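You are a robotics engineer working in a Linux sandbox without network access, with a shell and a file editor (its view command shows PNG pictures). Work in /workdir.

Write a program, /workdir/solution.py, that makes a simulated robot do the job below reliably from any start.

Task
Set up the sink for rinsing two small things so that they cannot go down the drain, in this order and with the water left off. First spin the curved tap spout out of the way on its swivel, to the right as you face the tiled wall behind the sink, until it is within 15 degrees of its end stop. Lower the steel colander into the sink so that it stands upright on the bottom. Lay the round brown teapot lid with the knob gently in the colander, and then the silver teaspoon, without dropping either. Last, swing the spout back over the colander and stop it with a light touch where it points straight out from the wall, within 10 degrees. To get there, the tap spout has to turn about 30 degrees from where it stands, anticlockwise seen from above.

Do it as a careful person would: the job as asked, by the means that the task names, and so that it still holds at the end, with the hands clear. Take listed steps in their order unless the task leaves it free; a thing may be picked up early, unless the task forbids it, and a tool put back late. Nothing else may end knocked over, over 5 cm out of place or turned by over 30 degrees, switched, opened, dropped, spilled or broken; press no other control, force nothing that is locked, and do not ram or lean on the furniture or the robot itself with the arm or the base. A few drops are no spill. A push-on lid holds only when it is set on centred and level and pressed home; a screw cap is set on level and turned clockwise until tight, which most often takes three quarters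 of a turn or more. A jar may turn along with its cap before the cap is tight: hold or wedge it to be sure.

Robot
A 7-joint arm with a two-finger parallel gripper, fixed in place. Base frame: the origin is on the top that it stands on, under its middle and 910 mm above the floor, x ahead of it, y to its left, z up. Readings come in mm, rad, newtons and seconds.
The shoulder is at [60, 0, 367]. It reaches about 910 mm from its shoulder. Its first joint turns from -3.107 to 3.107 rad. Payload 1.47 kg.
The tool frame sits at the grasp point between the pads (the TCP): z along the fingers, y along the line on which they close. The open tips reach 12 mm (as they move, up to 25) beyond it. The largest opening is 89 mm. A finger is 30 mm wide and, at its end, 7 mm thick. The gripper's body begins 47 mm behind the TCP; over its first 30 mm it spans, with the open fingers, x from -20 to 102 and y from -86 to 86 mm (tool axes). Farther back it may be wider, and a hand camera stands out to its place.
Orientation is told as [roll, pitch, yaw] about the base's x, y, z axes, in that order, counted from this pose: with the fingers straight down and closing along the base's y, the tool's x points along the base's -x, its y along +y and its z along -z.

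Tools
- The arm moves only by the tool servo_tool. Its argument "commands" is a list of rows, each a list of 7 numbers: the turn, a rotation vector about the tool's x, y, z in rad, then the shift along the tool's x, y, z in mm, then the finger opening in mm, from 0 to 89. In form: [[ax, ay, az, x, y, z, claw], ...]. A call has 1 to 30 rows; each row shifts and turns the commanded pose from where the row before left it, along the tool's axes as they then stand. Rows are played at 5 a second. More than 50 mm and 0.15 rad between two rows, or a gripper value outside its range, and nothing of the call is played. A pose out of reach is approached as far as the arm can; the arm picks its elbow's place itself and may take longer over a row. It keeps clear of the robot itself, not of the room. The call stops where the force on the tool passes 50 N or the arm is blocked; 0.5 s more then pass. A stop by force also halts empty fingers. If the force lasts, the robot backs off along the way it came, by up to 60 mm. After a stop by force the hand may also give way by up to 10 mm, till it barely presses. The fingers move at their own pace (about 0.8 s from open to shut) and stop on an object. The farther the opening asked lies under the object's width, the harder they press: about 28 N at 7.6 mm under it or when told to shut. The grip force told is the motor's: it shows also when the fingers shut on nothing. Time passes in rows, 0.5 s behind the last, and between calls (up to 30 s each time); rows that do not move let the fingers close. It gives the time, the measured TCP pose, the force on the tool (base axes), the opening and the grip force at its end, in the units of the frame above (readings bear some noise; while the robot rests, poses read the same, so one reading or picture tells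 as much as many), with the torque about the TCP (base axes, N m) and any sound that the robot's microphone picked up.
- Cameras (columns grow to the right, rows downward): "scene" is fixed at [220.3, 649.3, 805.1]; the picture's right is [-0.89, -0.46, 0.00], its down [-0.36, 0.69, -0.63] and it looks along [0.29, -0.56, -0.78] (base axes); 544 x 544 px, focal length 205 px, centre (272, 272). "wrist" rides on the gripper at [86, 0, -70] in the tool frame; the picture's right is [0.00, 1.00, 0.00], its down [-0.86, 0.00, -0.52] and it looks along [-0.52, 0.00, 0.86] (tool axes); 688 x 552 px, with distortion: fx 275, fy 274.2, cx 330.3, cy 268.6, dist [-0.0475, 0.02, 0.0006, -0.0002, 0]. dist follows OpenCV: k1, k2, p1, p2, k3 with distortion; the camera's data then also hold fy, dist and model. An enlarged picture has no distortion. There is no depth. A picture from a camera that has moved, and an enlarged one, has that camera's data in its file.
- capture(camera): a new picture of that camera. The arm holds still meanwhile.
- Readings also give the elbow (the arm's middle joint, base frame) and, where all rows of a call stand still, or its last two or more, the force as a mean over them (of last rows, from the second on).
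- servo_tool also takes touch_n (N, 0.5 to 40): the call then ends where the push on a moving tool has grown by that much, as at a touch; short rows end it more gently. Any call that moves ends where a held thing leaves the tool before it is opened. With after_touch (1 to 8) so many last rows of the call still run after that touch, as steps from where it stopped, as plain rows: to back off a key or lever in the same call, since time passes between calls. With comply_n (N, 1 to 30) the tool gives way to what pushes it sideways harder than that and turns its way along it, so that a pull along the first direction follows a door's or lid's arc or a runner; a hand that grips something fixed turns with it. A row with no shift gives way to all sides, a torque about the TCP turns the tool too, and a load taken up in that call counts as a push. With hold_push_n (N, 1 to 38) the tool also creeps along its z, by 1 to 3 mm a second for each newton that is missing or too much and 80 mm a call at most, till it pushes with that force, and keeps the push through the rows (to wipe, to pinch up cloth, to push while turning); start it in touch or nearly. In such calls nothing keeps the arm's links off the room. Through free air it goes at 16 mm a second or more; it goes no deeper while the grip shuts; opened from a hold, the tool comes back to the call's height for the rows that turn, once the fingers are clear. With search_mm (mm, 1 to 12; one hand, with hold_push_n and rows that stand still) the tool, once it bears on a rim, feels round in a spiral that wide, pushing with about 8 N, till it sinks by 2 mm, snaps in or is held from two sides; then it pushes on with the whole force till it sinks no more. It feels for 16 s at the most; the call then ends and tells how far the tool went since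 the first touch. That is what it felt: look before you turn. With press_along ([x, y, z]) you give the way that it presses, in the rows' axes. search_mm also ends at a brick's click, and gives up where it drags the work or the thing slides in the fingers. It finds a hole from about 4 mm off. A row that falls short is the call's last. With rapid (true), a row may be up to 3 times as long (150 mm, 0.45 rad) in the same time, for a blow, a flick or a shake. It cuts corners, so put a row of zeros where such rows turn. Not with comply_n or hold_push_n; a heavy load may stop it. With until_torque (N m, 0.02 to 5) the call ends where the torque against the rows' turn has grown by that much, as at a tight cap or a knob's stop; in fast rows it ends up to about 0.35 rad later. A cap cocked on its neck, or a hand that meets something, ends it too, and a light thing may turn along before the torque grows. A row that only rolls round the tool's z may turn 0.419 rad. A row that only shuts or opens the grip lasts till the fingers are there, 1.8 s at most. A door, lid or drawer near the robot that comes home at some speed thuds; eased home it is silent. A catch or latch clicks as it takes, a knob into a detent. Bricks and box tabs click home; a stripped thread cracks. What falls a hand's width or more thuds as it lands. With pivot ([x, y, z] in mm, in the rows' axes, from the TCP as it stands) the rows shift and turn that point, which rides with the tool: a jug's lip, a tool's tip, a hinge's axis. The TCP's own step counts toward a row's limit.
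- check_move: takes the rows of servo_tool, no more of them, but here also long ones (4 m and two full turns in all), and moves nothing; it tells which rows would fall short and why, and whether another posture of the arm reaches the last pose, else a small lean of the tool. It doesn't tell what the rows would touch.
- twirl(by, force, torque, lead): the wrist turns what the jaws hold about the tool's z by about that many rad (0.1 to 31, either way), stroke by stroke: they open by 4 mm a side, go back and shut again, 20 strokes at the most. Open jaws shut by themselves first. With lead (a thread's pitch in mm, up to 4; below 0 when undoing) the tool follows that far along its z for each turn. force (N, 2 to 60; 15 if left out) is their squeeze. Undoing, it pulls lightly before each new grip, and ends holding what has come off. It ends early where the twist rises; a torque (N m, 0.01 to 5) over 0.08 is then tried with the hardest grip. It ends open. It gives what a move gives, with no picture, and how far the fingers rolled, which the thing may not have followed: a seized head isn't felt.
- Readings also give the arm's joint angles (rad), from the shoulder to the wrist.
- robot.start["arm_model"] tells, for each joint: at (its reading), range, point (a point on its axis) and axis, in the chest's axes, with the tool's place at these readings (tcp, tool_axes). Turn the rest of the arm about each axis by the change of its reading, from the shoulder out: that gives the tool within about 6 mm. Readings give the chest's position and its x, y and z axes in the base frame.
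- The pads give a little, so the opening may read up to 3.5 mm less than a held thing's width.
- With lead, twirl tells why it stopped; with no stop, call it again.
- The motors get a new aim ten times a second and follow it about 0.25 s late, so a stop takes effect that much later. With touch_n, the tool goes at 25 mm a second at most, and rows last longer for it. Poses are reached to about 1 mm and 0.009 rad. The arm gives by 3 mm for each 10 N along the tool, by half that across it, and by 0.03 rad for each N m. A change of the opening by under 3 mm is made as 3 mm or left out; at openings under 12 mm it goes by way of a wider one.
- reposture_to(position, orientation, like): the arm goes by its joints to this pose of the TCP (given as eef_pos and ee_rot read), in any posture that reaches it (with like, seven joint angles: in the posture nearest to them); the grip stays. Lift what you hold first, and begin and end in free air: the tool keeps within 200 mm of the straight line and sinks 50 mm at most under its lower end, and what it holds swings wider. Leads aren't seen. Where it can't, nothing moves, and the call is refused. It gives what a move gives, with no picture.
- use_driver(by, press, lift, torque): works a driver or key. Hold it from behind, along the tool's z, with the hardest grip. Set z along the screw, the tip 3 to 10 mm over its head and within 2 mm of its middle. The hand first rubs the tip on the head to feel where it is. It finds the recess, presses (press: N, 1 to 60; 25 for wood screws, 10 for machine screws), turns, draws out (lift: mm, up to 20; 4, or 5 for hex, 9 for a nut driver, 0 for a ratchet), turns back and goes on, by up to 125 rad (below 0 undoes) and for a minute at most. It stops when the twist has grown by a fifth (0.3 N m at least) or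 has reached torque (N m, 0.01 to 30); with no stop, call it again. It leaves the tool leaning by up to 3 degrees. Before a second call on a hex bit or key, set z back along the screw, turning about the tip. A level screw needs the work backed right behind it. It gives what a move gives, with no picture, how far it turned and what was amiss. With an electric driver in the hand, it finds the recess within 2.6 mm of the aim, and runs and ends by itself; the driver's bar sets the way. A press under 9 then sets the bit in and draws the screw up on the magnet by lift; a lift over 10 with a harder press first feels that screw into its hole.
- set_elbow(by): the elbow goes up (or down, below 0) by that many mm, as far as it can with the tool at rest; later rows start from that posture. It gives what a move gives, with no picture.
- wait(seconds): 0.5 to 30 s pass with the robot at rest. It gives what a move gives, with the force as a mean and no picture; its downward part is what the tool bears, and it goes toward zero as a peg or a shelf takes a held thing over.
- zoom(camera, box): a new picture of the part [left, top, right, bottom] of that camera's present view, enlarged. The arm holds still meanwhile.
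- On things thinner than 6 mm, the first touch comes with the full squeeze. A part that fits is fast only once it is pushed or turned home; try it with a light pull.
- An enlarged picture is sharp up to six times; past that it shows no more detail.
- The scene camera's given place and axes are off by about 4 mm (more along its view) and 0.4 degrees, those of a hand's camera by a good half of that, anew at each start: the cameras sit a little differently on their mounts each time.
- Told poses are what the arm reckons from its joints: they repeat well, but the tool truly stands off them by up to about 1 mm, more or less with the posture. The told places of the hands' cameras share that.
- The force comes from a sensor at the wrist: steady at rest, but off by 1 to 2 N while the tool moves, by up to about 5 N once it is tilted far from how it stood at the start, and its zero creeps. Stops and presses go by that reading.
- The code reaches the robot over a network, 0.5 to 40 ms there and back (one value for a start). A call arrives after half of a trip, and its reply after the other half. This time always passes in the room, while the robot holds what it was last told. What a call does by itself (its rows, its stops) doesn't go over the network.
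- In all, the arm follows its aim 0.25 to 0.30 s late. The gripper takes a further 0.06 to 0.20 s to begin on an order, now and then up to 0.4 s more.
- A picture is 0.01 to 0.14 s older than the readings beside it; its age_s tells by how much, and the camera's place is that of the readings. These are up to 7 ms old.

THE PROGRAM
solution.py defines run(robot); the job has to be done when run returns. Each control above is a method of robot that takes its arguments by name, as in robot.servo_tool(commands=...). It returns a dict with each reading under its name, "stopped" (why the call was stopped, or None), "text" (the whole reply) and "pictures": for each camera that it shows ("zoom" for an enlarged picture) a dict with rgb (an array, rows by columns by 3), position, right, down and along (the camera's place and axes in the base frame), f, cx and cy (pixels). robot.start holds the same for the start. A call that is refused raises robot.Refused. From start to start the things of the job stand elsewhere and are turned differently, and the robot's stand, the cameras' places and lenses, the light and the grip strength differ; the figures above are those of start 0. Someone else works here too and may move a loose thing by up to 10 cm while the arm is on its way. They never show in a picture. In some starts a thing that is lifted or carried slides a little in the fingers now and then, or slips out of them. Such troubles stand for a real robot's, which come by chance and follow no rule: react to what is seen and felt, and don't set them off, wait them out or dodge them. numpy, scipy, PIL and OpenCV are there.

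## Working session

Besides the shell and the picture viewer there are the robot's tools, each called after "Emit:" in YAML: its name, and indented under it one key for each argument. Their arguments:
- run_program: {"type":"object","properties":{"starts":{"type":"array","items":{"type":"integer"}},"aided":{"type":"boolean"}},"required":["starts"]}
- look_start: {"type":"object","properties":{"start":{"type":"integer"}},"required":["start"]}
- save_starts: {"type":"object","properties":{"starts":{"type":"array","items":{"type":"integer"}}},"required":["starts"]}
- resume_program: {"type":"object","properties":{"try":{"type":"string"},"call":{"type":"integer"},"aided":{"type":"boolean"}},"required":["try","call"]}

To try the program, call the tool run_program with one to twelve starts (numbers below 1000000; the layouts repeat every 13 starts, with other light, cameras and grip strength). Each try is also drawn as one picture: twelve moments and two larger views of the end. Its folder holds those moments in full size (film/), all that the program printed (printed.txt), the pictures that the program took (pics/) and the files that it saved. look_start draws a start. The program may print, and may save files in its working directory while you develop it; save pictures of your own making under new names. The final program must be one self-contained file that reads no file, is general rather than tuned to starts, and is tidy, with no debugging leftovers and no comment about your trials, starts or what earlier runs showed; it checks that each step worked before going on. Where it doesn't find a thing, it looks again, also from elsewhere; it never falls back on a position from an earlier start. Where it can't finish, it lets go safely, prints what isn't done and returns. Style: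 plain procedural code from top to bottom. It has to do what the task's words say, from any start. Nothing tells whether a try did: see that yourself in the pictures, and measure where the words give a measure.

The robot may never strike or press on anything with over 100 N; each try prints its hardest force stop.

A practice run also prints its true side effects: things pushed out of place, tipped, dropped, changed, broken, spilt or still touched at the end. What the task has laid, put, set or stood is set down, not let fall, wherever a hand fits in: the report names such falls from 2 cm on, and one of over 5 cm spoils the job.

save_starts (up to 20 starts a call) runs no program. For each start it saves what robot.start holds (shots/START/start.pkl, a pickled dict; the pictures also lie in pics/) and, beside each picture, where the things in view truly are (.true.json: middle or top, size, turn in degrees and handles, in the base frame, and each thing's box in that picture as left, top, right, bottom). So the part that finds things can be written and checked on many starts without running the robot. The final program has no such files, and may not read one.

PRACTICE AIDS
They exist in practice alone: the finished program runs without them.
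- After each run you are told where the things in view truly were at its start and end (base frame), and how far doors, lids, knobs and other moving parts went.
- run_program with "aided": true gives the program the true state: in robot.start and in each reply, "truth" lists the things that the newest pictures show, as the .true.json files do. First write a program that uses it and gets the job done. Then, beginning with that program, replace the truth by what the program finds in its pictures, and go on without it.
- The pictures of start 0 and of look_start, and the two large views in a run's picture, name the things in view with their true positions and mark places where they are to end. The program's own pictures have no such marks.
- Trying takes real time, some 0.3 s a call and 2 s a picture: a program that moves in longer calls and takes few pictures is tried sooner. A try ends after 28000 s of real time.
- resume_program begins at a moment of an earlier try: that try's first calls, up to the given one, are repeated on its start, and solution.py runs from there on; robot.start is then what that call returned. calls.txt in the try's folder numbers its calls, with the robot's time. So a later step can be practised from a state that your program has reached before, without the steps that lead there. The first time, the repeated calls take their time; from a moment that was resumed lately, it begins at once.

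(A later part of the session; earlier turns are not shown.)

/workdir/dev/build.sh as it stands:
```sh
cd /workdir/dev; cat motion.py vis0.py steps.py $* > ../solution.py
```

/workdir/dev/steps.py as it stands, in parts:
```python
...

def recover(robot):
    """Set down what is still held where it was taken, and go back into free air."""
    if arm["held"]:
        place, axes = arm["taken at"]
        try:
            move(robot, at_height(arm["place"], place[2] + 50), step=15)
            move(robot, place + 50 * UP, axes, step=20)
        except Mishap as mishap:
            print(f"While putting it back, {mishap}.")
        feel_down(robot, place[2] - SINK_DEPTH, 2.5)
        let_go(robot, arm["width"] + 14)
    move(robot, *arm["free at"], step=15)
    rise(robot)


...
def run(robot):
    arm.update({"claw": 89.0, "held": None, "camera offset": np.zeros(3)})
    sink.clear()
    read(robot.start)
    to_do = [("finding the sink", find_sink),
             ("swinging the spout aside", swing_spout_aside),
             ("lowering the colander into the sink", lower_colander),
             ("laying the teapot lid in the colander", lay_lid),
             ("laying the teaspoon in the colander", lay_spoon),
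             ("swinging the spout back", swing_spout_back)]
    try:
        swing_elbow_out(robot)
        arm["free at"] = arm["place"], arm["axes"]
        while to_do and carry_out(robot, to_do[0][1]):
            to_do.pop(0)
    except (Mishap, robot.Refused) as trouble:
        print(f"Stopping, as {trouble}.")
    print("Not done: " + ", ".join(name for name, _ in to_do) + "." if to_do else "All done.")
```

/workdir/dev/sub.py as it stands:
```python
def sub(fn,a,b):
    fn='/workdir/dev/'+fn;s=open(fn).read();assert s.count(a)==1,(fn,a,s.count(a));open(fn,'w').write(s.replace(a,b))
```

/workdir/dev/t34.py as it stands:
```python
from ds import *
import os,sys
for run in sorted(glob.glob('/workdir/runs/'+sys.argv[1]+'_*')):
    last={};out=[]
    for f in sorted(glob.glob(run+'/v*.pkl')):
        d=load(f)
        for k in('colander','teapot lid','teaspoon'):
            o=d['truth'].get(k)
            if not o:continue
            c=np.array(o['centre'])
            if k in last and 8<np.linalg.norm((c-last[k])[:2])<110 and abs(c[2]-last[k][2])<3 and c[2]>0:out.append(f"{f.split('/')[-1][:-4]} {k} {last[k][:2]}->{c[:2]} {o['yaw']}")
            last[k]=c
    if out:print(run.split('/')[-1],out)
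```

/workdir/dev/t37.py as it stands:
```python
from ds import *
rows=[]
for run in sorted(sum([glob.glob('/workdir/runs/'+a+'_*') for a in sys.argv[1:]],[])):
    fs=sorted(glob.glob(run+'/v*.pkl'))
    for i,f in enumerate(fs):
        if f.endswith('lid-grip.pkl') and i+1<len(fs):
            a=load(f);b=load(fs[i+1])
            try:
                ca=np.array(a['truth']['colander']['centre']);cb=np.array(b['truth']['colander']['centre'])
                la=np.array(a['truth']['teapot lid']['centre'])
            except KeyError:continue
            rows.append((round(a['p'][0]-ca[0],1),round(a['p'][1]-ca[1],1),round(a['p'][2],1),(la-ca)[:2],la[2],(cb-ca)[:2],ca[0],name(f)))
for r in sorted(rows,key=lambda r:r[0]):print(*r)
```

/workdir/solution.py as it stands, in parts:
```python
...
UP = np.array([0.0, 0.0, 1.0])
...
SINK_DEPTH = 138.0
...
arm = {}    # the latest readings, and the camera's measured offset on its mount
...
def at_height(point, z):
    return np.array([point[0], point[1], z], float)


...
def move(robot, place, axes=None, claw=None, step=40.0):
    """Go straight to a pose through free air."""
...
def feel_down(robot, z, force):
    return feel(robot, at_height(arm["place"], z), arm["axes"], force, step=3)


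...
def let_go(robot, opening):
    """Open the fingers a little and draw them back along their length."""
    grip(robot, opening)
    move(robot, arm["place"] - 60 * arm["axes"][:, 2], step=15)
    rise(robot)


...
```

Emit:
run_program:
  starts: [209,211,208,202,212,213]
  aided: true

```text
start 209: the program ran to its end; ended at 164 s after 113 calls; force stops 0; side effects: none; picture: runs/028_start209/film.png
truly, at the start (base frame, mm): tap spout middle [464.0, -558.0, 161.0], turned to 25.0 degrees (shut 8.0, open 60.0); colander middle [20.0, -360.0, 63.0], turned -180.0 degrees; sink top [473.0, -405.0, -138.0], turned -180.0 degrees; teapot lid middle [230.0, -384.0, 20.0], turned -88.0 degrees; teaspoon middle [309.0, -202.0, 7.0], turned 5.0 degrees
truly, at the end (base frame, mm): tap spout middle [482.0, -554.0, 161.0], turned to -0.1 degrees (shut 8.0, open 60.0); colander middle [467.0, -403.0, -75.0], turned 177.0 degrees; sink top [473.0, -405.0, -138.0], turned -180.0 degrees; teapot lid middle [487.0, -403.0, -96.0], turned -6.0 degrees; teaspoon middle [434.0, -420.0, -92.0], turned 91.0 degrees; spray cap middle [331.0, -594.0, 100.0], turned 180.0 degrees; small pump spray middle [331.0, -594.0, 52.0], turned 180.0 degrees; cold tap handle middle [424.0, -597.0, 56.0], turned to -0.0 degrees (shut 0.0, open 75.0); red moose mug middle [313.0, -591.0, 35.0], turned -180.0 degrees; soap dispenser middle [192.0, -588.0, 62.0], turned -180.0 degrees; hot tap handle middle [540.0, -596.0, 56.0], turned to 0.0 degrees (shut 0.0, open 75.0); dish soap middle [95.0, -575.0, 113.0], turned -172.0 degrees; cutlery cup middle [705.0, -515.0, 89.0], turned -180.0 degrees
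truly, parts that move: tap spout turns from 8 (shut) to 60 (open) degrees: 25 at the start, -3.4 to 56.1 on the way, -0.1 at the end; cold tap handle turns from 0 (shut) to 75 (open) degrees: -0 at the start, -0 to -0 on the way, -0 at the end; hot tap handle turns from 0 (shut) to 75 (open) degrees: 0 at the start, 0 to 0 on the way, 0 at the end; top drawer slides from 0 (shut) to 595 (open) mm: 0 at the start, 0 to 0 on the way, 0 at the end; soap pump slides from 0 (shut) to 14 (open) mm: -0 at the start, -0 to -0 on the way, -0 at the end; kettle switch turns from 0 (shut) to 14 (open) degrees: 0 at the start, 0 to 0 on the way, 0 at the end
All done.

start 211: the program ran to its end; ended at 211 s after 143 calls; force stops 0; side effects: none; picture: runs/028_start211/film.png
truly, at the start (base frame, mm): tap spout middle [464.0, -558.0, 161.0], turned to 25.0 degrees (shut 8.0, open 60.0); colander middle [20.0, -360.0, 63.0], turned -180.0 degrees; sink top [473.0, -405.0, -138.0], turned -180.0 degrees; teapot lid middle [228.0, -378.0, 20.0], turned -1.0 degrees; teaspoon middle [249.0, -231.0, 7.0], turned -109.0 degrees
truly, at the end (base frame, mm): tap spout middle [481.0, -554.0, 161.0], turned to 1.3 degrees (shut 8.0, open 60.0); colander middle [469.0, -405.0, -75.0], turned 178.0 degrees; sink top [473.0, -405.0, -138.0], turned -180.0 degrees; teapot lid middle [488.0, -406.0, -96.0], turned 78.0 degrees; teaspoon middle [454.0, -413.0, -98.0], turned -88.0 degrees; spray cap middle [331.0, -594.0, 100.0], turned 180.0 degrees; small pump spray middle [331.0, -594.0, 52.0], turned 180.0 degrees; cold tap handle middle [424.0, -597.0, 56.0], turned to -0.0 degrees (shut 0.0, open 75.0); red moose mug middle [313.0, -591.0,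 35.0], turned -180.0 degrees; soap dispenser middle [192.0, -588.0, 62.0], turned -180.0 degrees; hot tap handle middle [540.0, -596.0, 56.0], turned to 0.0 degrees (shut 0.0, open 75.0); dish soap middle [95.0, -575.0, 113.0], turned -172.0 degrees; cutlery cup middle [705.0, -515.0, 89.0], turned -180.0 degrees
truly, parts that move: tap spout turns from 8 (shut) to 60 (open) degrees: 25 at the start, -1.1 to 58 on the way, 1.3 at the end; cold tap handle turns from 0 (shut) to 75 (open) degrees: -0 at the start, -0 to -0 on the way, -0 at the end; hot tap handle turns from 0 (shut) to 75 (open) degrees: 0 at the start, 0 to 0 on the way, 0 at the end; kettle lid turns from 0 (shut) to 82 (open) degrees: -0 at the start, -0 to -0 on the way, -0 at the end; top drawer slides from 0 (shut) to 595 (open) mm: 0 at the start, 0 to 0 on the way, 0 at the end; soap pump slides from 0 (shut) to 14 (open) mm: -0 at the start, -0 to -0 on the way, -0 at the end; kettle switch turns from 0 (shut) to 14 (open) degrees: 0 at the start, 0 to 0 on the way, 0 at the end; second drawer slides from 0 (shut) to 595 (open) mm: 0 at the start, 0 to 0 on the way, 0 at the end
Trying again, as the colander is no longer where it was seen.
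All done.

start 208: the program ran to its end; ended at 167 s after 109 calls; force stops 0; side effects: none; picture: runs/028_start208/film.png
truly, at the start (base frame, mm): tap spout middle [464.0, -558.0, 161.0], turned to 25.0 degrees (shut 8.0, open 60.0); colander middle [20.0, -360.0, 63.0], turned -180.0 degrees; sink top [473.0, -405.0, -138.0], turned -180.0 degrees; teapot lid middle [225.0, -430.0, 20.0], turned -180.0 degrees; teaspoon middle [223.0, -259.0, 7.0], turned -99.0 degrees
truly, at the end (base frame, mm): tap spout middle [481.0, -554.0, 161.0], turned to 1.1 degrees (shut 8.0, open 60.0); colander middle [471.0, -404.0, -75.0], turned 179.0 degrees; sink top [473.0, -405.0, -138.0], turned -180.0 degrees; teapot lid middle [488.0, -405.0, -96.0], turned -99.0 degrees; teaspoon middle [459.0, -406.0, -99.0], turned -92.0 degrees; spray cap middle [331.0, -594.0, 100.0], turned 180.0 degrees; small pump spray middle [331.0, -594.0, 52.0], turned 180.0 degrees; cold tap handle middle [424.0, -597.0, 56.0], turned to -0.0 degrees (shut 0.0, open 75.0); red moose mug middle [313.0, -591.0, 35.0], turned -180.0 degrees; soap pump middle [192.0, -571.0, 146.0], slid to -0.0 (shut 0.0, open 14.0); soap dispenser middle [192.0, -588.0, 62.0], turned -180.0 degrees; hot tap handle middle [540.0, -596.0, 56.0], turned to 0.0 degrees (shut 0.0, open 75.0); dish soap middle [95.0, -575.0, 113.0], turned -172.0 degrees; cutlery cup middle [705.0, -515.0, 89.0], turned -180.0 degrees
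truly, parts that move: tap spout turns from 8 (shut) to 60 (open) degrees: 25 at the start, -2.1 to 57.1 on the way, 1.1 at the end; cold tap handle turns from 0 (shut) to 75 (open) degrees: -0 at the start, -0 to -0 on the way, -0 at the end; hot tap handle turns from 0 (shut) to 75 (open) degrees: 0 at the start, 0 to 0 on the way, 0 at the end; soap pump slides from 0 (shut) to 14 (open) mm: -0 at the start, -0 to -0 on the way, -0 at the end; kettle lid turns from 0 (shut) to 82 (open) degrees: -0 at the start, -0 to -0 on the way, -0 at the end; kettle switch turns from 0 (shut) to 14 (open) degrees: 0 at the start, 0 to 0 on the way, 0 at the end; top drawer slides from 0 (shut) to 595 (open) mm: 0 at the start, 0 to 0 on the way, 0 at the end
All done.

start 202: the program ran to its end; ended at 155 s after 109 calls; force stops 0; side effects: none; picture: runs/028_start202/film.png
truly, at the start (base frame, mm): tap spout middle [464.0, -558.0, 161.0], turned to 25.0 degrees (shut 8.0, open 60.0); colander middle [20.0, -360.0, 63.0], turned -180.0 degrees; sink top [473.0, -405.0, -138.0], turned -180.0 degrees; teapot lid middle [225.0, -430.0, 20.0], turned -180.0 degrees; teaspoon middle [229.0, -232.0, 7.0], turned 83.0 degrees; left crockery cupboard door middle [184.0, -337.0, 759.0], turned to 0.0 degrees (shut 0.0, open 108.0); soap pump middle [192.0, -571.0, 146.0], slid to -0.0 (shut 0.0, open 14.0)
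truly, at the end (base frame, mm): tap spout middle [481.0, -554.0, 161.0], turned to 1.4 degrees (shut 8.0, open 60.0); colander middle [467.0, -408.0, -75.0], turned 179.0 degrees; sink top [473.0, -405.0, -138.0], turned -180.0 degrees; teapot lid middle [486.0, -409.0, -95.0], turned -101.0 degrees; teaspoon middle [434.0, -425.0, -92.0], turned 89.0 degrees; spray cap middle [331.0, -594.0, 100.0], turned 180.0 degrees; small pump spray middle [331.0, -594.0, 52.0], turned 180.0 degrees; cold tap handle middle [424.0, -597.0, 56.0], turned to -0.0 degrees (shut 0.0, open 75.0); red moose mug middle [313.0, -591.0, 35.0], turned -180.0 degrees; soap dispenser middle [192.0, -588.0, 62.0], turned -180.0 degrees; hot tap handle middle [540.0, -596.0, 56.0], turned to 0.0 degrees (shut 0.0, open 75.0); dish soap middle [95.0, -575.0, 113.0], turned -172.0 degrees; cutlery cup middle [705.0, -515.0, 89.0], turned -180.0 degrees
truly, parts that move: tap spout turns from 8 (shut) to 60 (open) degrees: 25 at the start, -1.2 to 58.2 on the way, 1.4 at the end; left crockery cupboard door turns from 0 (shut) to 108 (open) degrees: 0 at the start, 0 to 0 on the way, 0 at the end; soap pump slides from 0 (shut) to 14 (open) mm: -0 at the start, -0 to -0 on the way, -0 at the end; cold tap handle turns from 0 (shut) to 75 (open) degrees: -0 at the start, -0 to -0 on the way, -0 at the end; hot tap handle turns from 0 (shut) to 75 (open) degrees: 0 at the start, 0 to 0 on the way, 0 at the end; kettle lid turns from 0 (shut) to 82 (open) degrees: -0 at the start, -0 to -0 on the way, -0 at the end; kettle switch turns from 0 (shut) to 14 (open) degrees: 0 at the start, 0 to 0 on the way, 0 at the end; top drawer slides from 0 (shut) to 595 (open) mm: 0 at the start, 0 to 0 on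 the way, 0 at the end
All done.

start 212: the program ran to its end; ended at 217 s after 146 calls; force stops 0; side effects: none; picture: runs/028_start212/film.png
truly, at the start (base frame, mm): tap spout middle [464.0, -558.0, 161.0], turned to 25.0 degrees (shut 8.0, open 60.0); colander middle [20.0, -360.0, 63.0], turned -180.0 degrees; sink top [473.0, -405.0, -138.0], turned -180.0 degrees; teapot lid middle [237.0, -381.0, 20.0], turned -4.0 degrees; teaspoon middle [220.0, -230.0, 7.0], turned -90.0 degrees
truly, at the end (base frame, mm): tap spout middle [481.0, -554.0, 161.0], turned to 1.7 degrees (shut 8.0, open 60.0); colander middle [468.0, -407.0, -75.0], turned 175.0 degrees; sink top [473.0, -405.0, -138.0], turned -180.0 degrees; teapot lid middle [486.0, -407.0, -96.0], turned 76.0 degrees; teaspoon middle [460.0, -411.0, -99.0], turned -76.0 degrees; spray cap middle [331.0, -594.0, 100.0], turned 180.0 degrees; small pump spray middle [331.0, -594.0, 52.0], turned 180.0 degrees; cold tap handle middle [424.0, -597.0, 56.0], turned to -0.0 degrees (shut 0.0, open 75.0); red moose mug middle [313.0, -591.0, 35.0], turned -180.0 degrees; soap dispenser middle [192.0, -588.0, 62.0], turned -180.0 degrees; hot tap handle middle [540.0, -596.0, 56.0], turned to 0.0 degrees (shut 0.0, open 75.0); dish soap middle [95.0, -575.0, 113.0], turned -172.0 degrees; cutlery cup middle [705.0, -515.0, 89.0], turned -180.0 degrees
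truly, parts that move: tap spout turns from 8 (shut) to 60 (open) degrees: 25 at the start, -1.3 to 58.6 on the way, 1.7 at the end; cold tap handle turns from 0 (shut) to 75 (open) degrees: -0 at the start, -0 to -0 on the way, -0 at the end; hot tap handle turns from 0 (shut) to 75 (open) degrees: 0 at the start, 0 to 0 on the way, 0 at the end; soap pump slides from 0 (shut) to 14 (open) mm: -0 at the start, -0 to -0 on the way, -0 at the end; kettle lid turns from 0 (shut) to 82 (open) degrees: -0 at the start, -0 to -0 on the way, -0 at the end; top drawer slides from 0 (shut) to 595 (open) mm: 0 at the start, 0 to 0 on the way, 0 at the end; kettle switch turns from 0 (shut) to 14 (open) degrees: 0 at the start, 0 to 0 on the way, 0 at the end; second drawer slides from 0 (shut) to 595 (open) mm: 0 at the start, 0 to 0 on the way, 0 at the end
Trying again, as the colander is no longer where it was seen.
All done.

start 213: the program ran to its end; ended at 164 s after 109 calls; force stops 0; side effects: none; picture: runs/028_start213/film.png
truly, at the start (base frame, mm): tap spout middle [464.0, -558.0, 161.0], turned to 25.0 degrees (shut 8.0, open 60.0); colander middle [20.0, -360.0, 63.0], turned 180.0 degrees; sink top [473.0, -405.0, -138.0], turned 180.0 degrees; teapot lid middle [225.0, -430.0, 20.0], turned 180.0 degrees; teaspoon middle [245.0, -289.0, 7.0], turned -70.0 degrees
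truly, at the end (base frame, mm): tap spout middle [481.0, -554.0, 161.0], turned to 1.4 degrees (shut 8.0, open 60.0); colander middle [468.0, -406.0, -75.0], turned 179.0 degrees; sink top [473.0, -405.0, -138.0], turned 180.0 degrees; teapot lid middle [486.0, -407.0, -96.0], turned -101.0 degrees; teaspoon middle [454.0, -417.0, -97.0], turned -78.0 degrees; spray cap middle [331.0, -594.0, 100.0], turned 180.0 degrees; small pump spray middle [331.0, -594.0, 52.0], turned 180.0 degrees; cold tap handle middle [423.0, -597.0, 56.0], turned to -0.0 degrees (shut 0.0, open 75.0); red moose mug middle [313.0, -591.0, 35.0], turned 180.0 degrees; soap pump middle [192.0, -571.0, 146.0], slid to -0.0 (shut 0.0, open 14.0); soap dispenser middle [192.0, -588.0, 62.0], turned 180.0 degrees; hot tap handle middle [540.0, -596.0, 56.0], turned to 0.0 degrees (shut 0.0, open 75.0); dish soap middle [95.0, -575.0, 113.0], turned -172.0 degrees; cutlery cup middle [705.0, -515.0, 89.0], turned 180.0 degrees
truly, parts that move: tap spout turns from 8 (shut) to 60 (open) degrees: 25 at the start, -1.5 to 58.1 on the way, 1.4 at the end; cold tap handle turns from 0 (shut) to 75 (open) degrees: -0 at the start, -0 to -0 on the way, -0 at the end; hot tap handle turns from 0 (shut) to 75 (open) degrees: 0 at the start, 0 to 0 on the way, 0 at the end; soap pump slides from 0 (shut) to 14 (open) mm: -0 at the start, -0 to -0 on the way, -0 at the end; kettle lid turns from 0 (shut) to 82 (open) degrees: -0 at the start, -0 to -0 on the way, -0 at the end; kettle switch turns from 0 (shut) to 14 (open) degrees: 0 at the start, 0 to 0 on the way, 0 at the end; top drawer slides from 0 (shut) to 595 (open) mm: 0 at the start, 0 to 0 on the way, 0 at the end
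All done.
```

```bash
cd /workdir/dev && python3 t34.py 028; python3 t37.py 028; python3 - <<'E'
from sub import sub
sub('steps.py','''def recover(robot):
    """Set down what is still held where it was taken, and go back into free air."""
    if arm["held"]:
        place, axes = arm["taken at"]
        try:
            move(robot, at_height(arm["place"], place[2] + 50), step=15)
            move(robot, place + 50 * UP, axes, step=20)
        except Mishap as mishap:
            print(f"While putting it back, {mishap}.")
        feel_down(robot, place[2] - SINK_DEPTH, 2.5)
        let_go(robot, arm["width"] + 14)
''','''def recover(robot):
    """Set down what is still held where it was taken, and go back into free air."""
    if arm["held"]:
        place, axes = arm["taken at"]
        try:
            move(robot, at_height(arm["place"], place[2] + 50), step=15)
            move(robot, place + 50 * UP, axes, step=20)
        except (Mishap, robot.Refused) as trouble:
            print(f"While putting it back, {trouble}.")
        if arm["held"]:
            feel_down(robot, place[2] - SINK_DEPTH, 2.5)
            let_go(robot, arm["width"] + 14)
''')
sub('steps.py','''        except Mishap as mishap:
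            print(f"Trying again, as {mishap}.")''','''        except (Mishap, robot.Refused) as trouble:
            print(f"Trying again, as {trouble}.")''')
E
sh build.sh; cd ..; python3 -m pyflakes solution.py 2>&1 | head; grep -n -E "pickle|open\(|truth|Spy" solution.py; wc -l solution.py; awk 'length>120' solution.py; python3 -c "import solution"
```

```text
028_start211 ['v07_colander-confirm colander [  20. -360.]->[ -28. -305.] -179.0', 'v12_colander-go-grip colander [ -28. -305.]->[  22. -358.] 179.0']
028_start212 ['v07_colander-confirm colander [  20. -360.]->[  -9. -308.] 178.0', 'v12_colander-go-grip colander [  -9. -308.]->[  32. -350.] 176.0']
20.5 0.4 -59.4 [25.  1.] -91.0 [0. 0.] 467.0 028_209v13
21.3 -0.5 -59.3 [24.  0.] -91.0 [1. 0.] 468.0 028_211v20
22.3 -0.8 -59.6 [24. -1.] -91.0 [1. 0.] 467.0 028_212v20
22.4 0.1 -57.5 [26.  0.] -89.0 [1. 0.] 470.0 028_208v12
23.5 -0.8 -57.4 [26. -1.] -90.0 [1. 0.] 468.0 028_213v12
23.8 -1.8 -57.4 [27. -1.] -89.0 [1. 0.] 469.0 028_202v12
python3.13: No module named pyflakes
610 solution.py
```

Emit:
run_program:
  starts: [300,301,302,303,304,305,306,307,308,309,310,311]

```text
start 300: the program ran to its end; ended at 166 s after 108 calls; force stops 0; side effects: none; picture: runs/029_start300/film.png
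truly, at the start (base frame, mm): tap spout middle [464.0, -558.0, 161.0], turned to 25.0 degrees (shut 8.0, open 60.0); colander middle [20.0, -360.0, 63.0], turned -180.0 degrees; sink top [473.0, -405.0, -138.0], turned -180.0 degrees; teapot lid middle [230.0, -384.0, 20.0], turned -88.0 degrees; teaspoon middle [309.0, -202.0, 7.0], turned 5.0 degrees
truly, at the end (base frame, mm): tap spout middle [481.0, -554.0, 161.0], turned to 1.0 degrees (shut 8.0, open 60.0); colander middle [468.0, -407.0, -75.0], turned 180.0 degrees; sink top [473.0, -405.0, -138.0], turned -180.0 degrees; teapot lid middle [487.0, -406.0, -95.0], turned -6.0 degrees; teaspoon middle [436.0, -423.0, -93.0], turned 90.0 degrees; spray cap middle [331.0, -594.0, 100.0], turned 180.0 degrees; small pump spray middle [331.0, -594.0, 52.0], turned 180.0 degrees; cold tap handle middle [424.0, -597.0, 56.0], turned to -0.0 degrees (shut 0.0, open 75.0); red moose mug middle [313.0, -591.0, 35.0], turned -180.0 degrees; soap dispenser middle [192.0, -588.0, 62.0], turned -180.0 degrees; hot tap handle middle [540.0, -596.0, 56.0], turned to 0.0 degrees (shut 0.0, open 75.0); dish soap middle [95.0, -575.0, 113.0], turned -172.0 degrees; cutlery cup middle [705.0, -515.0, 89.0], turned -180.0 degrees
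truly, parts that move: tap spout turns from 8 (shut) to 60 (open) degrees: 25 at the start, -3 to 56.8 on the way, 1 at the end; cold tap handle turns from 0 (shut) to 75 (open) degrees: -0 at the start, -0 to -0 on the way, -0 at the end; hot tap handle turns from 0 (shut) to 75 (open) degrees: 0 at the start, 0 to 0 on the way, 0 at the end; kettle lid turns from 0 (shut) to 82 (open) degrees: -0 at the start, -0 to -0 on the way, -0 at the end; kettle switch turns from 0 (shut) to 14 (open) degrees: 0 at the start, 0 to 0 on the way, 0 at the end; top drawer slides from 0 (shut) to 595 (open) mm: 0 at the start, 0 to 0 on the way, 0 at the end; soap pump slides from 0 (shut) to 14 (open) mm: -0 at the start, -0 to -0 on the way, -0 at the end
All done.

start 301: the program ran to its end; ended at 161 s after 105 calls; force stops 0; side effects: none; picture: runs/029_start301/film.png
truly, at the start (base frame, mm): tap spout middle [464.0, -558.0, 161.0], turned to 25.0 degrees (shut 8.0, open 60.0); colander middle [20.0, -360.0, 63.0], turned 180.0 degrees; sink top [473.0, -405.0, -138.0], turned 180.0 degrees; teapot lid middle [231.0, -455.0, 20.0], turned -1.0 degrees; teaspoon middle [220.0, -230.0, 7.0], turned -90.0 degrees; left crockery cupboard door middle [184.0, -337.0, 759.0], turned to 0.0 degrees (shut 0.0, open 108.0)
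truly, at the end (base frame, mm): tap spout middle [481.0, -554.0, 161.0], turned to 0.5 degrees (shut 8.0, open 60.0); colander middle [470.0, -405.0, -75.0], turned 179.0 degrees; sink top [473.0, -405.0, -138.0], turned 180.0 degrees; teapot lid middle [488.0, -405.0, -96.0], turned 78.0 degrees; teaspoon middle [464.0, -409.0, -99.0], turned -74.0 degrees; spray cap middle [331.0, -594.0, 100.0], turned 180.0 degrees; small pump spray middle [331.0, -594.0, 52.0], turned 180.0 degrees; cold tap handle middle [423.0, -597.0, 56.0], turned to -0.0 degrees (shut 0.0, open 75.0); red moose mug middle [313.0, -591.0, 35.0], turned 180.0 degrees; soap dispenser middle [192.0, -588.0, 62.0], turned 180.0 degrees; hot tap handle middle [540.0, -596.0, 56.0], turned to 0.0 degrees (shut 0.0, open 75.0); dish soap middle [95.0, -575.0, 113.0], turned -172.0 degrees; cutlery cup middle [705.0, -515.0, 89.0], turned 180.0 degrees
truly, parts that move: tap spout turns from 8 (shut) to 60 (open) degrees: 25 at the start, -2.2 to 56.9 on the way, 0.5 at the end; left crockery cupboard door turns from 0 (shut) to 108 (open) degrees: 0 at the start, 0 to 0 on the way, 0 at the end; cold tap handle turns from 0 (shut) to 75 (open) degrees: -0 at the start, -0 to -0 on the way, -0 at the end; hot tap handle turns from 0 (shut) to 75 (open) degrees: 0 at the start, 0 to 0 on the way, 0 at the end; soap pump slides from 0 (shut) to 14 (open) mm: -0 at the start, -0 to -0 on the way, -0 at the end; kettle lid turns from 0 (shut) to 82 (open) degrees: -0 at the start, -0 to -0 on the way, -0 at the end; kettle switch turns from 0 (shut) to 14 (open) degrees: 0 at the start, 0 to 0 on the way, 0 at the end; top drawer slides from 0 (shut) to 595 (open) mm: 0 at the start, 0 to 0 on the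 way, 0 at the end
All done.

start 302: the program ran to its end; ended at 165 s after 107 calls; force stops 0; side effects: none; picture: runs/029_start302/film.png
truly, at the start (base frame, mm): tap spout middle [464.0, -558.0, 161.0], turned to 25.0 degrees (shut 8.0, open 60.0); colander middle [20.0, -360.0, 63.0], turned -180.0 degrees; sink top [473.0, -405.0, -138.0], turned -180.0 degrees; teapot lid middle [228.0, -378.0, 20.0], turned -1.0 degrees; teaspoon middle [249.0, -231.0, 7.0], turned -109.0 degrees
truly, at the end (base frame, mm): tap spout middle [481.0, -554.0, 161.0], turned to 0.7 degrees (shut 8.0, open 60.0); colander middle [469.0, -402.0, -75.0], turned 178.0 degrees; sink top [473.0, -405.0, -138.0], turned -180.0 degrees; teapot lid middle [486.0, -403.0, -96.0], turned 79.0 degrees; teaspoon middle [450.0, -413.0, -97.0], turned -87.0 degrees; spray cap middle [331.0, -594.0, 100.0], turned 180.0 degrees; small pump spray middle [331.0, -594.0, 52.0], turned 180.0 degrees; cold tap handle middle [424.0, -597.0, 56.0], turned to -0.0 degrees (shut 0.0, open 75.0); red moose mug middle [313.0, -591.0, 35.0], turned -180.0 degrees; soap dispenser middle [192.0, -588.0, 62.0], turned -180.0 degrees; hot tap handle middle [540.0, -596.0, 56.0], turned to 0.0 degrees (shut 0.0, open 75.0); dish soap middle [95.0, -575.0, 113.0], turned -172.0 degrees; cutlery cup middle [705.0, -515.0, 89.0], turned -180.0 degrees
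truly, parts that move: tap spout turns from 8 (shut) to 60 (open) degrees: 25 at the start, -2.3 to 56.8 on the way, 0.7 at the end; cold tap handle turns from 0 (shut) to 75 (open) degrees: -0 at the start, -0 to -0 on the way, -0 at the end; hot tap handle turns from 0 (shut) to 75 (open) degrees: 0 at the start, 0 to 0 on the way, 0 at the end; soap pump slides from 0 (shut) to 14 (open) mm: -0 at the start, -0 to -0 on the way, -0 at the end; kettle lid turns from 0 (shut) to 82 (open) degrees: -0 at the start, -0 to -0 on the way, -0 at the end; kettle switch turns from 0 (shut) to 14 (open) degrees: 0 at the start, 0 to 0 on the way, 0 at the end; top drawer slides from 0 (shut) to 595 (open) mm: 0 at the start, 0 to 0 on the way, 0 at the end
All done.

start 303: the program ran to its end; ended at 188 s after 120 calls; force stops 0; side effects: none; picture: runs/029_start303/film.png
truly, at the start (base frame, mm): tap spout middle [464.0, -558.0, 161.0], turned to 25.0 degrees (shut 8.0, open 60.0); colander middle [20.0, -360.0, 63.0], turned 180.0 degrees; sink top [473.0, -405.0, -138.0], turned 180.0 degrees; teapot lid middle [237.0, -381.0, 20.0], turned -4.0 degrees; teaspoon middle [220.0, -230.0, 7.0], turned -90.0 degrees; soap pump middle [192.0, -571.0, 146.0], slid to -0.0 (shut 0.0, open 14.0); left crockery cupboard door middle [184.0, -337.0, 759.0], turned to 0.0 degrees (shut 0.0, open 108.0); spray cap middle [331.0, -594.0, 100.0], turned 180.0 degrees
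truly, at the end (base frame, mm): tap spout middle [482.0, -554.0, 161.0], turned to 0.3 degrees (shut 8.0, open 60.0); colander middle [471.0, -408.0, -75.0], turned -180.0 degrees; sink top [473.0, -405.0, -138.0], turned 180.0 degrees; teapot lid middle [491.0, -408.0, -96.0], turned 74.0 degrees; teaspoon middle [454.0, -421.0, -97.0], turned -82.0 degrees; spray cap middle [331.0, -594.0, 100.0], turned 180.0 degrees; small pump spray middle [331.0, -594.0, 52.0], turned 180.0 degrees; cold tap handle middle [423.0, -597.0, 56.0], turned to -0.0 degrees (shut 0.0, open 75.0); red moose mug middle [313.0, -591.0, 35.0], turned 180.0 degrees; soap dispenser middle [192.0, -588.0, 62.0], turned 180.0 degrees; hot tap handle middle [540.0, -596.0, 56.0], turned to 0.0 degrees (shut 0.0, open 75.0); dish soap middle [95.0, -575.0, 113.0], turned -172.0 degrees; cutlery cup middle [705.0, -515.0, 89.0], turned 180.0 degrees
truly, parts that move: tap spout turns from 8 (shut) to 60 (open) degrees: 25 at the start, -2.2 to 56.8 on the way, 0.3 at the end; soap pump slides from 0 (shut) to 14 (open) mm: -0 at the start, -0 to -0 on the way, -0 at the end; left crockery cupboard door turns from 0 (shut) to 108 (open) degrees: 0 at the start, 0 to 0 on the way, 0 at the end; cold tap handle turns from 0 (shut) to 75 (open) degrees: -0 at the start, -0 to -0 on the way, -0 at the end; hot tap handle turns from 0 (shut) to 75 (open) degrees: 0 at the start, 0 to 0 on the way, 0 at the end; top drawer slides from 0 (shut) to 595 (open) mm: 0 at the start, 0 to 0 on the way, 0 at the end; kettle switch turns from 0 (shut) to 14 (open) degrees: 0 at the start, 0 to 0 on the way, 0 at the end
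Trying again, as the lid is no longer where it was seen.
All done.

start 304: the program ran to its end; ended at 160 s after 105 calls; force stops 0; side effects: none; picture: runs/029_start304/film.png
truly, at the start (base frame, mm): tap spout middle [464.0, -558.0, 161.0], turned to 25.0 degrees (shut 8.0, open 60.0); colander middle [20.0, -360.0, 63.0], turned -180.0 degrees; sink top [473.0, -405.0, -138.0], turned -180.0 degrees; teapot lid middle [225.0, -430.0, 20.0], turned -180.0 degrees; teaspoon middle [245.0, -289.0, 7.0], turned -70.0 degrees; soap pump middle [192.0, -571.0, 146.0], slid to -0.0 (shut 0.0, open 14.0); spray cap middle [331.0, -594.0, 100.0], turned 180.0 degrees; left crockery cupboard door middle [184.0, -337.0, 759.0], turned to 0.0 degrees (shut 0.0, open 108.0); small pump spray middle [331.0, -594.0, 52.0], turned 180.0 degrees
truly, at the end (base frame, mm): tap spout middle [480.0, -554.0, 161.0], turned to 2.2 degrees (shut 8.0, open 60.0); colander middle [466.0, -404.0, -75.0], turned 177.0 degrees; sink top [473.0, -405.0, -138.0], turned -180.0 degrees; teapot lid middle [485.0, -406.0, -96.0], turned -101.0 degrees; teaspoon middle [451.0, -411.0, -98.0], turned -91.0 degrees; spray cap middle [331.0, -594.0, 100.0], turned 180.0 degrees; small pump spray middle [331.0, -594.0, 52.0], turned 180.0 degrees; cold tap handle middle [424.0, -597.0, 56.0], turned to -0.0 degrees (shut 0.0, open 75.0); red moose mug middle [313.0, -591.0, 35.0], turned -180.0 degrees; soap dispenser middle [192.0, -588.0, 62.0], turned -180.0 degrees; hot tap handle middle [540.0, -596.0, 56.0], turned to 0.0 degrees (shut 0.0, open 75.0); dish soap middle [95.0, -575.0, 113.0], turned -172.0 degrees; cutlery cup middle [705.0, -515.0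, 89.0], turned -180.0 degrees
truly, parts that move: tap spout turns from 8 (shut) to 60 (open) degrees: 25 at the start, 0.5 to 58.1 on the way, 2.2 at the end; soap pump slides from 0 (shut) to 14 (open) mm: -0 at the start, -0 to -0 on the way, -0 at the end; left crockery cupboard door turns from 0 (shut) to 108 (open) degrees: 0 at the start, 0 to 0 on the way, 0 at the end; cold tap handle turns from 0 (shut) to 75 (open) degrees: -0 at the start, -0 to -0 on the way, -0 at the end; hot tap handle turns from 0 (shut) to 75 (open) degrees: 0 at the start, 0 to 0 on the way, 0 at the end; kettle lid turns from 0 (shut) to 82 (open) degrees: -0 at the start, -0 to -0 on the way, -0 at the end; kettle switch turns from 0 (shut) to 14 (open) degrees: 0 at the start, 0 to 0 on the way, 0 at the end; top drawer slides from 0 (shut) to 595 (open) mm: 0 at the start, 0 to 0 on the way, 0 at the end
All done.

start 305: the program ran to its end; ended at 189 s after 125 calls; force stops 0; side effects: none; picture: runs/029_start305/film.png
truly, at the start (base frame, mm): tap spout middle [514.0, -558.0, 161.0], turned to 25.0 degrees (shut 8.0, open 60.0); colander middle [70.0, -360.0, 63.0], turned 180.0 degrees; sink top [523.0, -405.0, -138.0], turned 180.0 degrees; teapot lid middle [291.0, -390.0, 20.0], turned 174.0 degrees; teaspoon middle [278.0, -239.0, 7.0], turned 80.0 degrees; soap pump middle [242.0, -571.0, 146.0], slid to -0.0 (shut 0.0, open 14.0); spray cap middle [381.0, -594.0, 100.0], turned 180.0 degrees; small pump spray middle [381.0, -594.0, 52.0], turned 180.0 degrees; soap dispenser middle [242.0, -588.0, 62.0], turned 180.0 degrees; red moose mug middle [363.0, -591.0, 35.0], turned 180.0 degrees; left crockery cupboard door middle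 [234.0, -337.0, 759.0], turned to 0.0 degrees (shut 0.0, open 108.0); dish soap middle [145.0, -575.0, 113.0], turned -172.0 degrees; cold tap handle middle [473.0, -597.0, 56.0], turned to -0.0 degrees (shut 0.0, open 75.0)
truly, at the end (base frame, mm): tap spout middle [531.0, -554.0, 161.0], turned to 0.4 degrees (shut 8.0, open 60.0); colander middle [520.0, -404.0, -75.0], turned 176.0 degrees; sink top [523.0, -405.0, -138.0], turned 180.0 degrees; teapot lid middle [540.0, -404.0, -96.0], turned -106.0 degrees; teaspoon middle [490.0, -420.0, -93.0], turned 92.0 degrees; spray cap middle [381.0, -594.0, 100.0], turned 180.0 degrees; small pump spray middle [381.0, -594.0, 52.0], turned 180.0 degrees; cold tap handle middle [473.0, -597.0, 56.0], turned to -0.0 degrees (shut 0.0, open 75.0); red moose mug middle [363.0, -591.0, 35.0], turned 180.0 degrees; soap dispenser middle [242.0, -588.0, 62.0], turned 180.0 degrees; hot tap handle middle [590.0, -596.0, 56.0], turned to 0.0 degrees (shut 0.0, open 75.0); dish soap middle [145.0, -575.0, 113.0], turned -172.0 degrees; cutlery cup middle [755.0, -515.0, 89.0], turned 180.0 degrees
truly, parts that move: tap spout turns from 8 (shut) to 60 (open) degrees: 25 at the start, -1.5 to 57 on the way, 0.4 at the end; soap pump slides from 0 (shut) to 14 (open) mm: -0 at the start, -0 to -0 on the way, -0 at the end; left crockery cupboard door turns from 0 (shut) to 108 (open) degrees: 0 at the start, 0 to 0 on the way, 0 at the end; cold tap handle turns from 0 (shut) to 75 (open) degrees: -0 at the start, -0 to -0 on the way, -0 at the end; hot tap handle turns from 0 (shut) to 75 (open) degrees: 0 at the start, 0 to 0 on the way, 0 at the end; kettle lid turns from 0 (shut) to 82 (open) degrees: -0 at the start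, -0 to -0 on the way, -0 at the end; kettle switch turns from 0 (shut) to 14 (open) degrees: 0 at the start, 0 to 0 on the way, 0 at the end; top drawer slides from 0 (shut) to 595 (open) mm: 0 at the start, 0 to 0 on the way, 0 at the end
All done.

start 306: the program ran to its end; ended at 160 s after 105 calls; force stops 0; side effects: none; picture: runs/029_start306/film.png
truly, at the start (base frame, mm): tap spout middle [464.0, -558.0, 161.0], turned to 25.0 degrees (shut 8.0, open 60.0); colander middle [20.0, -360.0, 63.0], turned -180.0 degrees; sink top [473.0, -405.0, -138.0], turned -180.0 degrees; teapot lid middle [225.0, -430.0, 20.0], turned -180.0 degrees; teaspoon middle [229.0, -232.0, 7.0], turned 83.0 degrees; left crockery cupboard door middle [184.0, -337.0, 759.0], turned to 0.0 degrees (shut 0.0, open 108.0); soap pump middle [192.0, -571.0, 146.0], slid to -0.0 (shut 0.0, open 14.0)
truly, at the end (base frame, mm): tap spout middle [482.0, -554.0, 161.0], turned to -0.0 degrees (shut 8.0, open 60.0); colander middle [470.0, -409.0, -75.0], turned 179.0 degrees; sink top [473.0, -405.0, -138.0], turned -180.0 degrees; teapot lid middle [489.0, -409.0, -96.0], turned -101.0 degrees; teaspoon middle [438.0, -424.0, -92.0], turned 90.0 degrees; spray cap middle [331.0, -594.0, 100.0], turned 180.0 degrees; small pump spray middle [331.0, -594.0, 52.0], turned 180.0 degrees; cold tap handle middle [424.0, -597.0, 56.0], turned to -0.0 degrees (shut 0.0, open 75.0); red moose mug middle [313.0, -591.0, 35.0], turned -180.0 degrees; soap dispenser middle [192.0, -588.0, 62.0], turned -180.0 degrees; hot tap handle middle [540.0, -596.0, 56.0], turned to 0.0 degrees (shut 0.0, open 75.0); dish soap middle [95.0, -575.0, 113.0], turned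 -172.0 degrees; cutlery cup middle [705.0, -515.0, 89.0], turned -180.0 degrees
truly, parts that move: tap spout turns from 8 (shut) to 60 (open) degrees: 25 at the start, -2.3 to 57.3 on the way, -0 at the end; left crockery cupboard door turns from 0 (shut) to 108 (open) degrees: 0 at the start, 0 to 0 on the way, 0 at the end; soap pump slides from 0 (shut) to 14 (open) mm: -0 at the start, -0 to -0 on the way, -0 at the end; cold tap handle turns from 0 (shut) to 75 (open) degrees: -0 at the start, -0 to -0 on the way, -0 at the end; hot tap handle turns from 0 (shut) to 75 (open) degrees: 0 at the start, 0 to 0 on the way, 0 at the end; top drawer slides from 0 (shut) to 595 (open) mm: 0 at the start, 0 to 0 on the way, 0 at the end; kettle switch turns from 0 (shut) to 14 (open) degrees: 0 at the start, 0 to 0 on the way, 0 at the end
All done.

start 307: the program ran to its end; ended at 181 s after 124 calls; force stops 0; side effects: none; picture: runs/029_start307/film.png
truly, at the start (base frame, mm): tap spout middle [464.0, -558.0, 161.0], turned to 25.0 degrees (shut 8.0, open 60.0); colander middle [20.0, -360.0, 63.0], turned 180.0 degrees; sink top [473.0, -405.0, -138.0], turned 180.0 degrees; teapot lid middle [225.0, -430.0, 20.0], turned 180.0 degrees; teaspoon middle [238.0, -251.0, 7.0], turned -60.0 degrees; soap pump middle [192.0, -571.0, 146.0], slid to -0.0 (shut 0.0, open 14.0); left crockery cupboard door middle [184.0, -337.0, 759.0], turned to 0.0 degrees (shut 0.0, open 108.0); spray cap middle [331.0, -594.0, 100.0], turned 180.0 degrees; dish soap middle [95.0, -575.0, 113.0], turned -172.0 degrees; soap dispenser middle [192.0, -588.0, 62.0], turned 180.0 degrees
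truly, at the end (base frame, mm): tap spout middle [482.0, -554.0, 161.0], turned to 0.2 degrees (shut 8.0, open 60.0); colander middle [470.0, -402.0, -75.0], turned 177.0 degrees; sink top [473.0, -405.0, -138.0], turned 180.0 degrees; teapot lid middle [488.0, -401.0, -96.0], turned -99.0 degrees; teaspoon middle [449.0, -413.0, -96.0], turned -89.0 degrees; spray cap middle [331.0, -594.0, 100.0], turned 180.0 degrees; small pump spray middle [331.0, -594.0, 52.0], turned 180.0 degrees; cold tap handle middle [423.0, -597.0, 56.0], turned to -0.0 degrees (shut 0.0, open 75.0); red moose mug middle [313.0, -591.0, 35.0], turned 180.0 degrees; soap dispenser middle [192.0, -588.0, 62.0], turned 180.0 degrees; hot tap handle middle [540.0, -596.0, 56.0], turned to 0.0 degrees (shut 0.0, open 75.0); dish soap middle [95.0, -575.0, 113.0], turned -172.0 degrees; cutlery cup middle [705.0, -515.0, 89.0], turned 180.0 degrees
truly, parts that move: tap spout turns from 8 (shut) to 60 (open) degrees: 25 at the start, -2.3 to 56.3 on the way, 0.2 at the end; soap pump slides from 0 (shut) to 14 (open) mm: -0 at the start, -0 to -0 on the way, -0 at the end; left crockery cupboard door turns from 0 (shut) to 108 (open) degrees: 0 at the start, 0 to 0 on the way, 0 at the end; cold tap handle turns from 0 (shut) to 75 (open) degrees: -0 at the start, -0 to -0 on the way, -0 at the end; hot tap handle turns from 0 (shut) to 75 (open) degrees: 0 at the start, 0 to 0 on the way, 0 at the end; kettle lid turns from 0 (shut) to 82 (open) degrees: -0 at the start, -0 to -0 on the way, -0 at the end; top drawer slides from 0 (shut) to 595 (open) mm: 0 at the start, 0 to 0 on the way, 0 at the end; kettle switch turns from 0 (shut) to 14 (open) degrees: 0 at the start, 0 to 0 on the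 way, 0 at the end
Trying again, as the fingers missed the spoon.
All done.

start 308: the program ran to its end; ended at 174 s after 114 calls; force stops 0; side effects: none; picture: runs/029_start308/film.png
truly, at the start (base frame, mm): tap spout middle [464.0, -558.0, 161.0], turned to 25.0 degrees (shut 8.0, open 60.0); colander middle [20.0, -360.0, 63.0], turned -180.0 degrees; sink top [473.0, -405.0, -138.0], turned -180.0 degrees; teapot lid middle [243.0, -452.0, 20.0], turned -173.0 degrees; teaspoon middle [385.0, -209.0, 7.0], turned 9.0 degrees; soap pump middle [192.0, -571.0, 146.0], slid to -0.0 (shut 0.0, open 14.0); dish brush middle [-10.0, -185.0, 20.0], turned -174.0 degrees; dish soap middle [95.0, -575.0, 113.0], turned -172.0 degrees; spray cap middle [331.0, -594.0, 100.0], turned 180.0 degrees; soap dispenser middle [192.0, -588.0, 62.0], turned -180.0 degrees
truly, at the end (base frame, mm): tap spout middle [481.0, -554.0, 161.0], turned to 1.0 degrees (shut 8.0, open 60.0); colander middle [470.0, -405.0, -75.0], turned 180.0 degrees; sink top [473.0, -405.0, -138.0], turned -180.0 degrees; teapot lid middle [490.0, -404.0, -96.0], turned -92.0 degrees; teaspoon middle [437.0, -421.0, -92.0], turned 89.0 degrees; spray cap middle [331.0, -594.0, 100.0], turned 180.0 degrees; small pump spray middle [331.0, -594.0, 52.0], turned 180.0 degrees; cold tap handle middle [424.0, -597.0, 56.0], turned to -0.0 degrees (shut 0.0, open 75.0); red moose mug middle [313.0, -591.0, 35.0], turned -180.0 degrees; soap dispenser middle [192.0, -588.0, 62.0], turned -180.0 degrees; hot tap handle middle [540.0, -596.0, 56.0], turned to 0.0 degrees (shut 0.0, open 75.0); dish soap middle [95.0, -575.0, 113.0], turned -172.0 degrees; cutlery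 cup middle [705.0, -515.0, 89.0], turned -180.0 degrees
truly, parts that move: tap spout turns from 8 (shut) to 60 (open) degrees: 25 at the start, -1.3 to 57 on the way, 1 at the end; soap pump slides from 0 (shut) to 14 (open) mm: -0 at the start, -0 to -0 on the way, -0 at the end; cold tap handle turns from 0 (shut) to 75 (open) degrees: -0 at the start, -0 to -0 on the way, -0 at the end; hot tap handle turns from 0 (shut) to 75 (open) degrees: 0 at the start, 0 to 0 on the way, 0 at the end; top drawer slides from 0 (shut) to 595 (open) mm: 0 at the start, 0 to 0 on the way, 0 at the end; kettle switch turns from 0 (shut) to 14 (open) degrees: 0 at the start, 0 to 0 on the way, 0 at the end
All done.

start 309: the program ran to its end; ended at 158 s after 108 calls; force stops 0; side effects: none; picture: runs/029_start309/film.png
truly, at the start (base frame, mm): tap spout middle [464.0, -558.0, 161.0], turned to 25.0 degrees (shut 8.0, open 60.0); colander middle [20.0, -360.0, 63.0], turned 180.0 degrees; sink top [473.0, -405.0, -138.0], turned 180.0 degrees; teapot lid middle [238.0, -443.0, 20.0], turned -106.0 degrees; teaspoon middle [319.0, -184.0, 7.0], turned 0.0 degrees
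truly, at the end (base frame, mm): tap spout middle [481.0, -554.0, 161.0], turned to 1.0 degrees (shut 8.0, open 60.0); colander middle [469.0, -406.0, -75.0], turned 178.0 degrees; sink top [473.0, -405.0, -138.0], turned 180.0 degrees; teapot lid middle [489.0, -407.0, -96.0], turned -24.0 degrees; teaspoon middle [438.0, -422.0, -92.0], turned 91.0 degrees; spray cap middle [331.0, -594.0, 100.0], turned 180.0 degrees; small pump spray middle [331.0, -594.0, 52.0], turned 180.0 degrees; cold tap handle middle [423.0, -597.0, 56.0], turned to -0.0 degrees (shut 0.0, open 75.0); red moose mug middle [313.0, -591.0, 35.0], turned 180.0 degrees; soap dispenser middle [192.0, -588.0, 62.0], turned 180.0 degrees; hot tap handle middle [540.0, -596.0, 56.0], turned to 0.0 degrees (shut 0.0, open 75.0); dish soap middle [95.0, -575.0, 113.0], turned -172.0 degrees; cutlery cup middle [705.0, -515.0, 89.0], turned 180.0 degrees
truly, parts that move: tap spout turns from 8 (shut) to 60 (open) degrees: 25 at the start, -1.4 to 57.3 on the way, 1 at the end; cold tap handle turns from 0 (shut) to 75 (open) degrees: -0 at the start, -0 to -0 on the way, -0 at the end; hot tap handle turns from 0 (shut) to 75 (open) degrees: 0 at the start, 0 to 0 on the way, 0 at the end; kettle lid turns from 0 (shut) to 82 (open) degrees: -0 at the start, -0 to -0 on the way, -0 at the end; top drawer slides from 0 (shut) to 595 (open) mm: 0 at the start, 0 to 0 on the way, 0 at the end; soap pump slides from 0 (shut) to 14 (open) mm: -0 at the start, -0 to -0 on the way, -0 at the end; kettle switch turns from 0 (shut) to 14 (open) degrees: 0 at the start, 0 to 0 on the way, 0 at the end
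All done.

start 310: the program ran to its end; ended at 164 s after 108 calls; force stops 0; side effects: none; picture: runs/029_start310/film.png
truly, at the start (base frame, mm): tap spout middle [464.0, -558.0, 161.0], turned to 25.0 degrees (shut 8.0, open 60.0); colander middle [20.0, -360.0, 63.0], turned -180.0 degrees; sink top [473.0, -405.0, -138.0], turned -180.0 degrees; teapot lid middle [241.0, -480.0, 20.0], turned 101.0 degrees; teaspoon middle [230.0, -244.0, 7.0], turned -80.0 degrees
truly, at the end (base frame, mm): tap spout middle [481.0, -554.0, 161.0], turned to 0.9 degrees (shut 8.0, open 60.0); colander middle [469.0, -405.0, -75.0], turned 179.0 degrees; sink top [473.0, -405.0, -138.0], turned -180.0 degrees; teapot lid middle [488.0, -405.0, -96.0], turned 179.0 degrees; teaspoon middle [439.0, -419.0, -94.0], turned -91.0 degrees; spray cap middle [331.0, -594.0, 100.0], turned 180.0 degrees; small pump spray middle [331.0, -594.0, 52.0], turned 180.0 degrees; cold tap handle middle [424.0, -597.0, 56.0], turned to -0.0 degrees (shut 0.0, open 75.0); red moose mug middle [313.0, -591.0, 35.0], turned -180.0 degrees; soap dispenser middle [192.0, -588.0, 62.0], turned -180.0 degrees; hot tap handle middle [540.0, -596.0, 56.0], turned to 0.0 degrees (shut 0.0, open 75.0); dish soap middle [95.0, -575.0, 113.0], turned -172.0 degrees; cutlery cup middle [705.0, -515.0, 89.0], turned -180.0 degrees
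truly, parts that move: tap spout turns from 8 (shut) to 60 (open) degrees: 25 at the start, -2.6 to 57 on the way, 0.9 at the end; cold tap handle turns from 0 (shut) to 75 (open) degrees: -0 at the start, -0 to -0 on the way, -0 at the end; hot tap handle turns from 0 (shut) to 75 (open) degrees: 0 at the start, 0 to 0 on the way, 0 at the end; soap pump slides from 0 (shut) to 14 (open) mm: -0 at the start, -0 to -0 on the way, -0 at the end; kettle lid turns from 0 (shut) to 82 (open) degrees: -0 at the start, -0 to -0 on the way, -0 at the end; kettle switch turns from 0 (shut) to 14 (open) degrees: 0 at the start, 0 to 0 on the way, 0 at the end; top drawer slides from 0 (shut) to 595 (open) mm: 0 at the start, 0 to 0 on the way, 0 at the end
All done.

start 311: the program ran to its end; ended at 165 s after 107 calls; force stops 0; side effects: none; picture: runs/029_start311/film.png
truly, at the start (base frame, mm): tap spout middle [464.0, -558.0, 161.0], turned to 25.0 degrees (shut 8.0, open 60.0); colander middle [20.0, -360.0, 63.0], turned -180.0 degrees; sink top [473.0, -405.0, -138.0], turned -180.0 degrees; teapot lid middle [242.0, -471.0, 20.0], turned -167.0 degrees; teaspoon middle [238.0, -252.0, 7.0], turned 117.0 degrees; left crockery cupboard door middle [184.0, -337.0, 759.0], turned to 0.0 degrees (shut 0.0, open 108.0); soap pump middle [192.0, -571.0, 146.0], slid to -0.0 (shut 0.0, open 14.0)
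truly, at the end (base frame, mm): tap spout middle [481.0, -554.0, 161.0], turned to 1.2 degrees (shut 8.0, open 60.0); colander middle [470.0, -407.0, -75.0], turned 179.0 degrees; sink top [473.0, -405.0, -138.0], turned -180.0 degrees; teapot lid middle [490.0, -408.0, -96.0], turned -88.0 degrees; teaspoon middle [441.0, -423.0, -93.0], turned 93.0 degrees; spray cap middle [331.0, -594.0, 100.0], turned 180.0 degrees; small pump spray middle [331.0, -594.0, 52.0], turned 180.0 degrees; cold tap handle middle [424.0, -597.0, 56.0], turned to -0.0 degrees (shut 0.0, open 75.0); red moose mug middle [313.0, -591.0, 35.0], turned -180.0 degrees; soap dispenser middle [192.0, -588.0, 62.0], turned -180.0 degrees; hot tap handle middle [540.0, -596.0, 56.0], turned to 0.0 degrees (shut 0.0, open 75.0); dish soap middle [95.0, -575.0, 113.0], turned -172.0 degrees; cutlery cup middle [705.0, -515.0, 89.0], turned -180.0 degrees
truly, parts that move: tap spout turns from 8 (shut) to 60 (open) degrees: 25 at the start, -1.1 to 57.7 on the way, 1.2 at the end; left crockery cupboard door turns from 0 (shut) to 108 (open) degrees: 0 at the start, 0 to 0 on the way, 0 at the end; soap pump slides from 0 (shut) to 14 (open) mm: -0 at the start, -0 to -0 on the way, -0 at the end; cold tap handle turns from 0 (shut) to 75 (open) degrees: -0 at the start, -0 to -0 on the way, -0 at the end; hot tap handle turns from 0 (shut) to 75 (open) degrees: 0 at the start, 0 to 0 on the way, 0 at the end; kettle lid turns from 0 (shut) to 82 (open) degrees: -0 at the start, -0 to -0 on the way, -0 at the end; kettle switch turns from 0 (shut) to 14 (open) degrees: 0 at the start, 0 to 0 on the way, 0 at the end; top drawer slides from 0 (shut) to 595 (open) mm: 0 at the start, 0 to 0 on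 the way, 0 at the end
All done.
```

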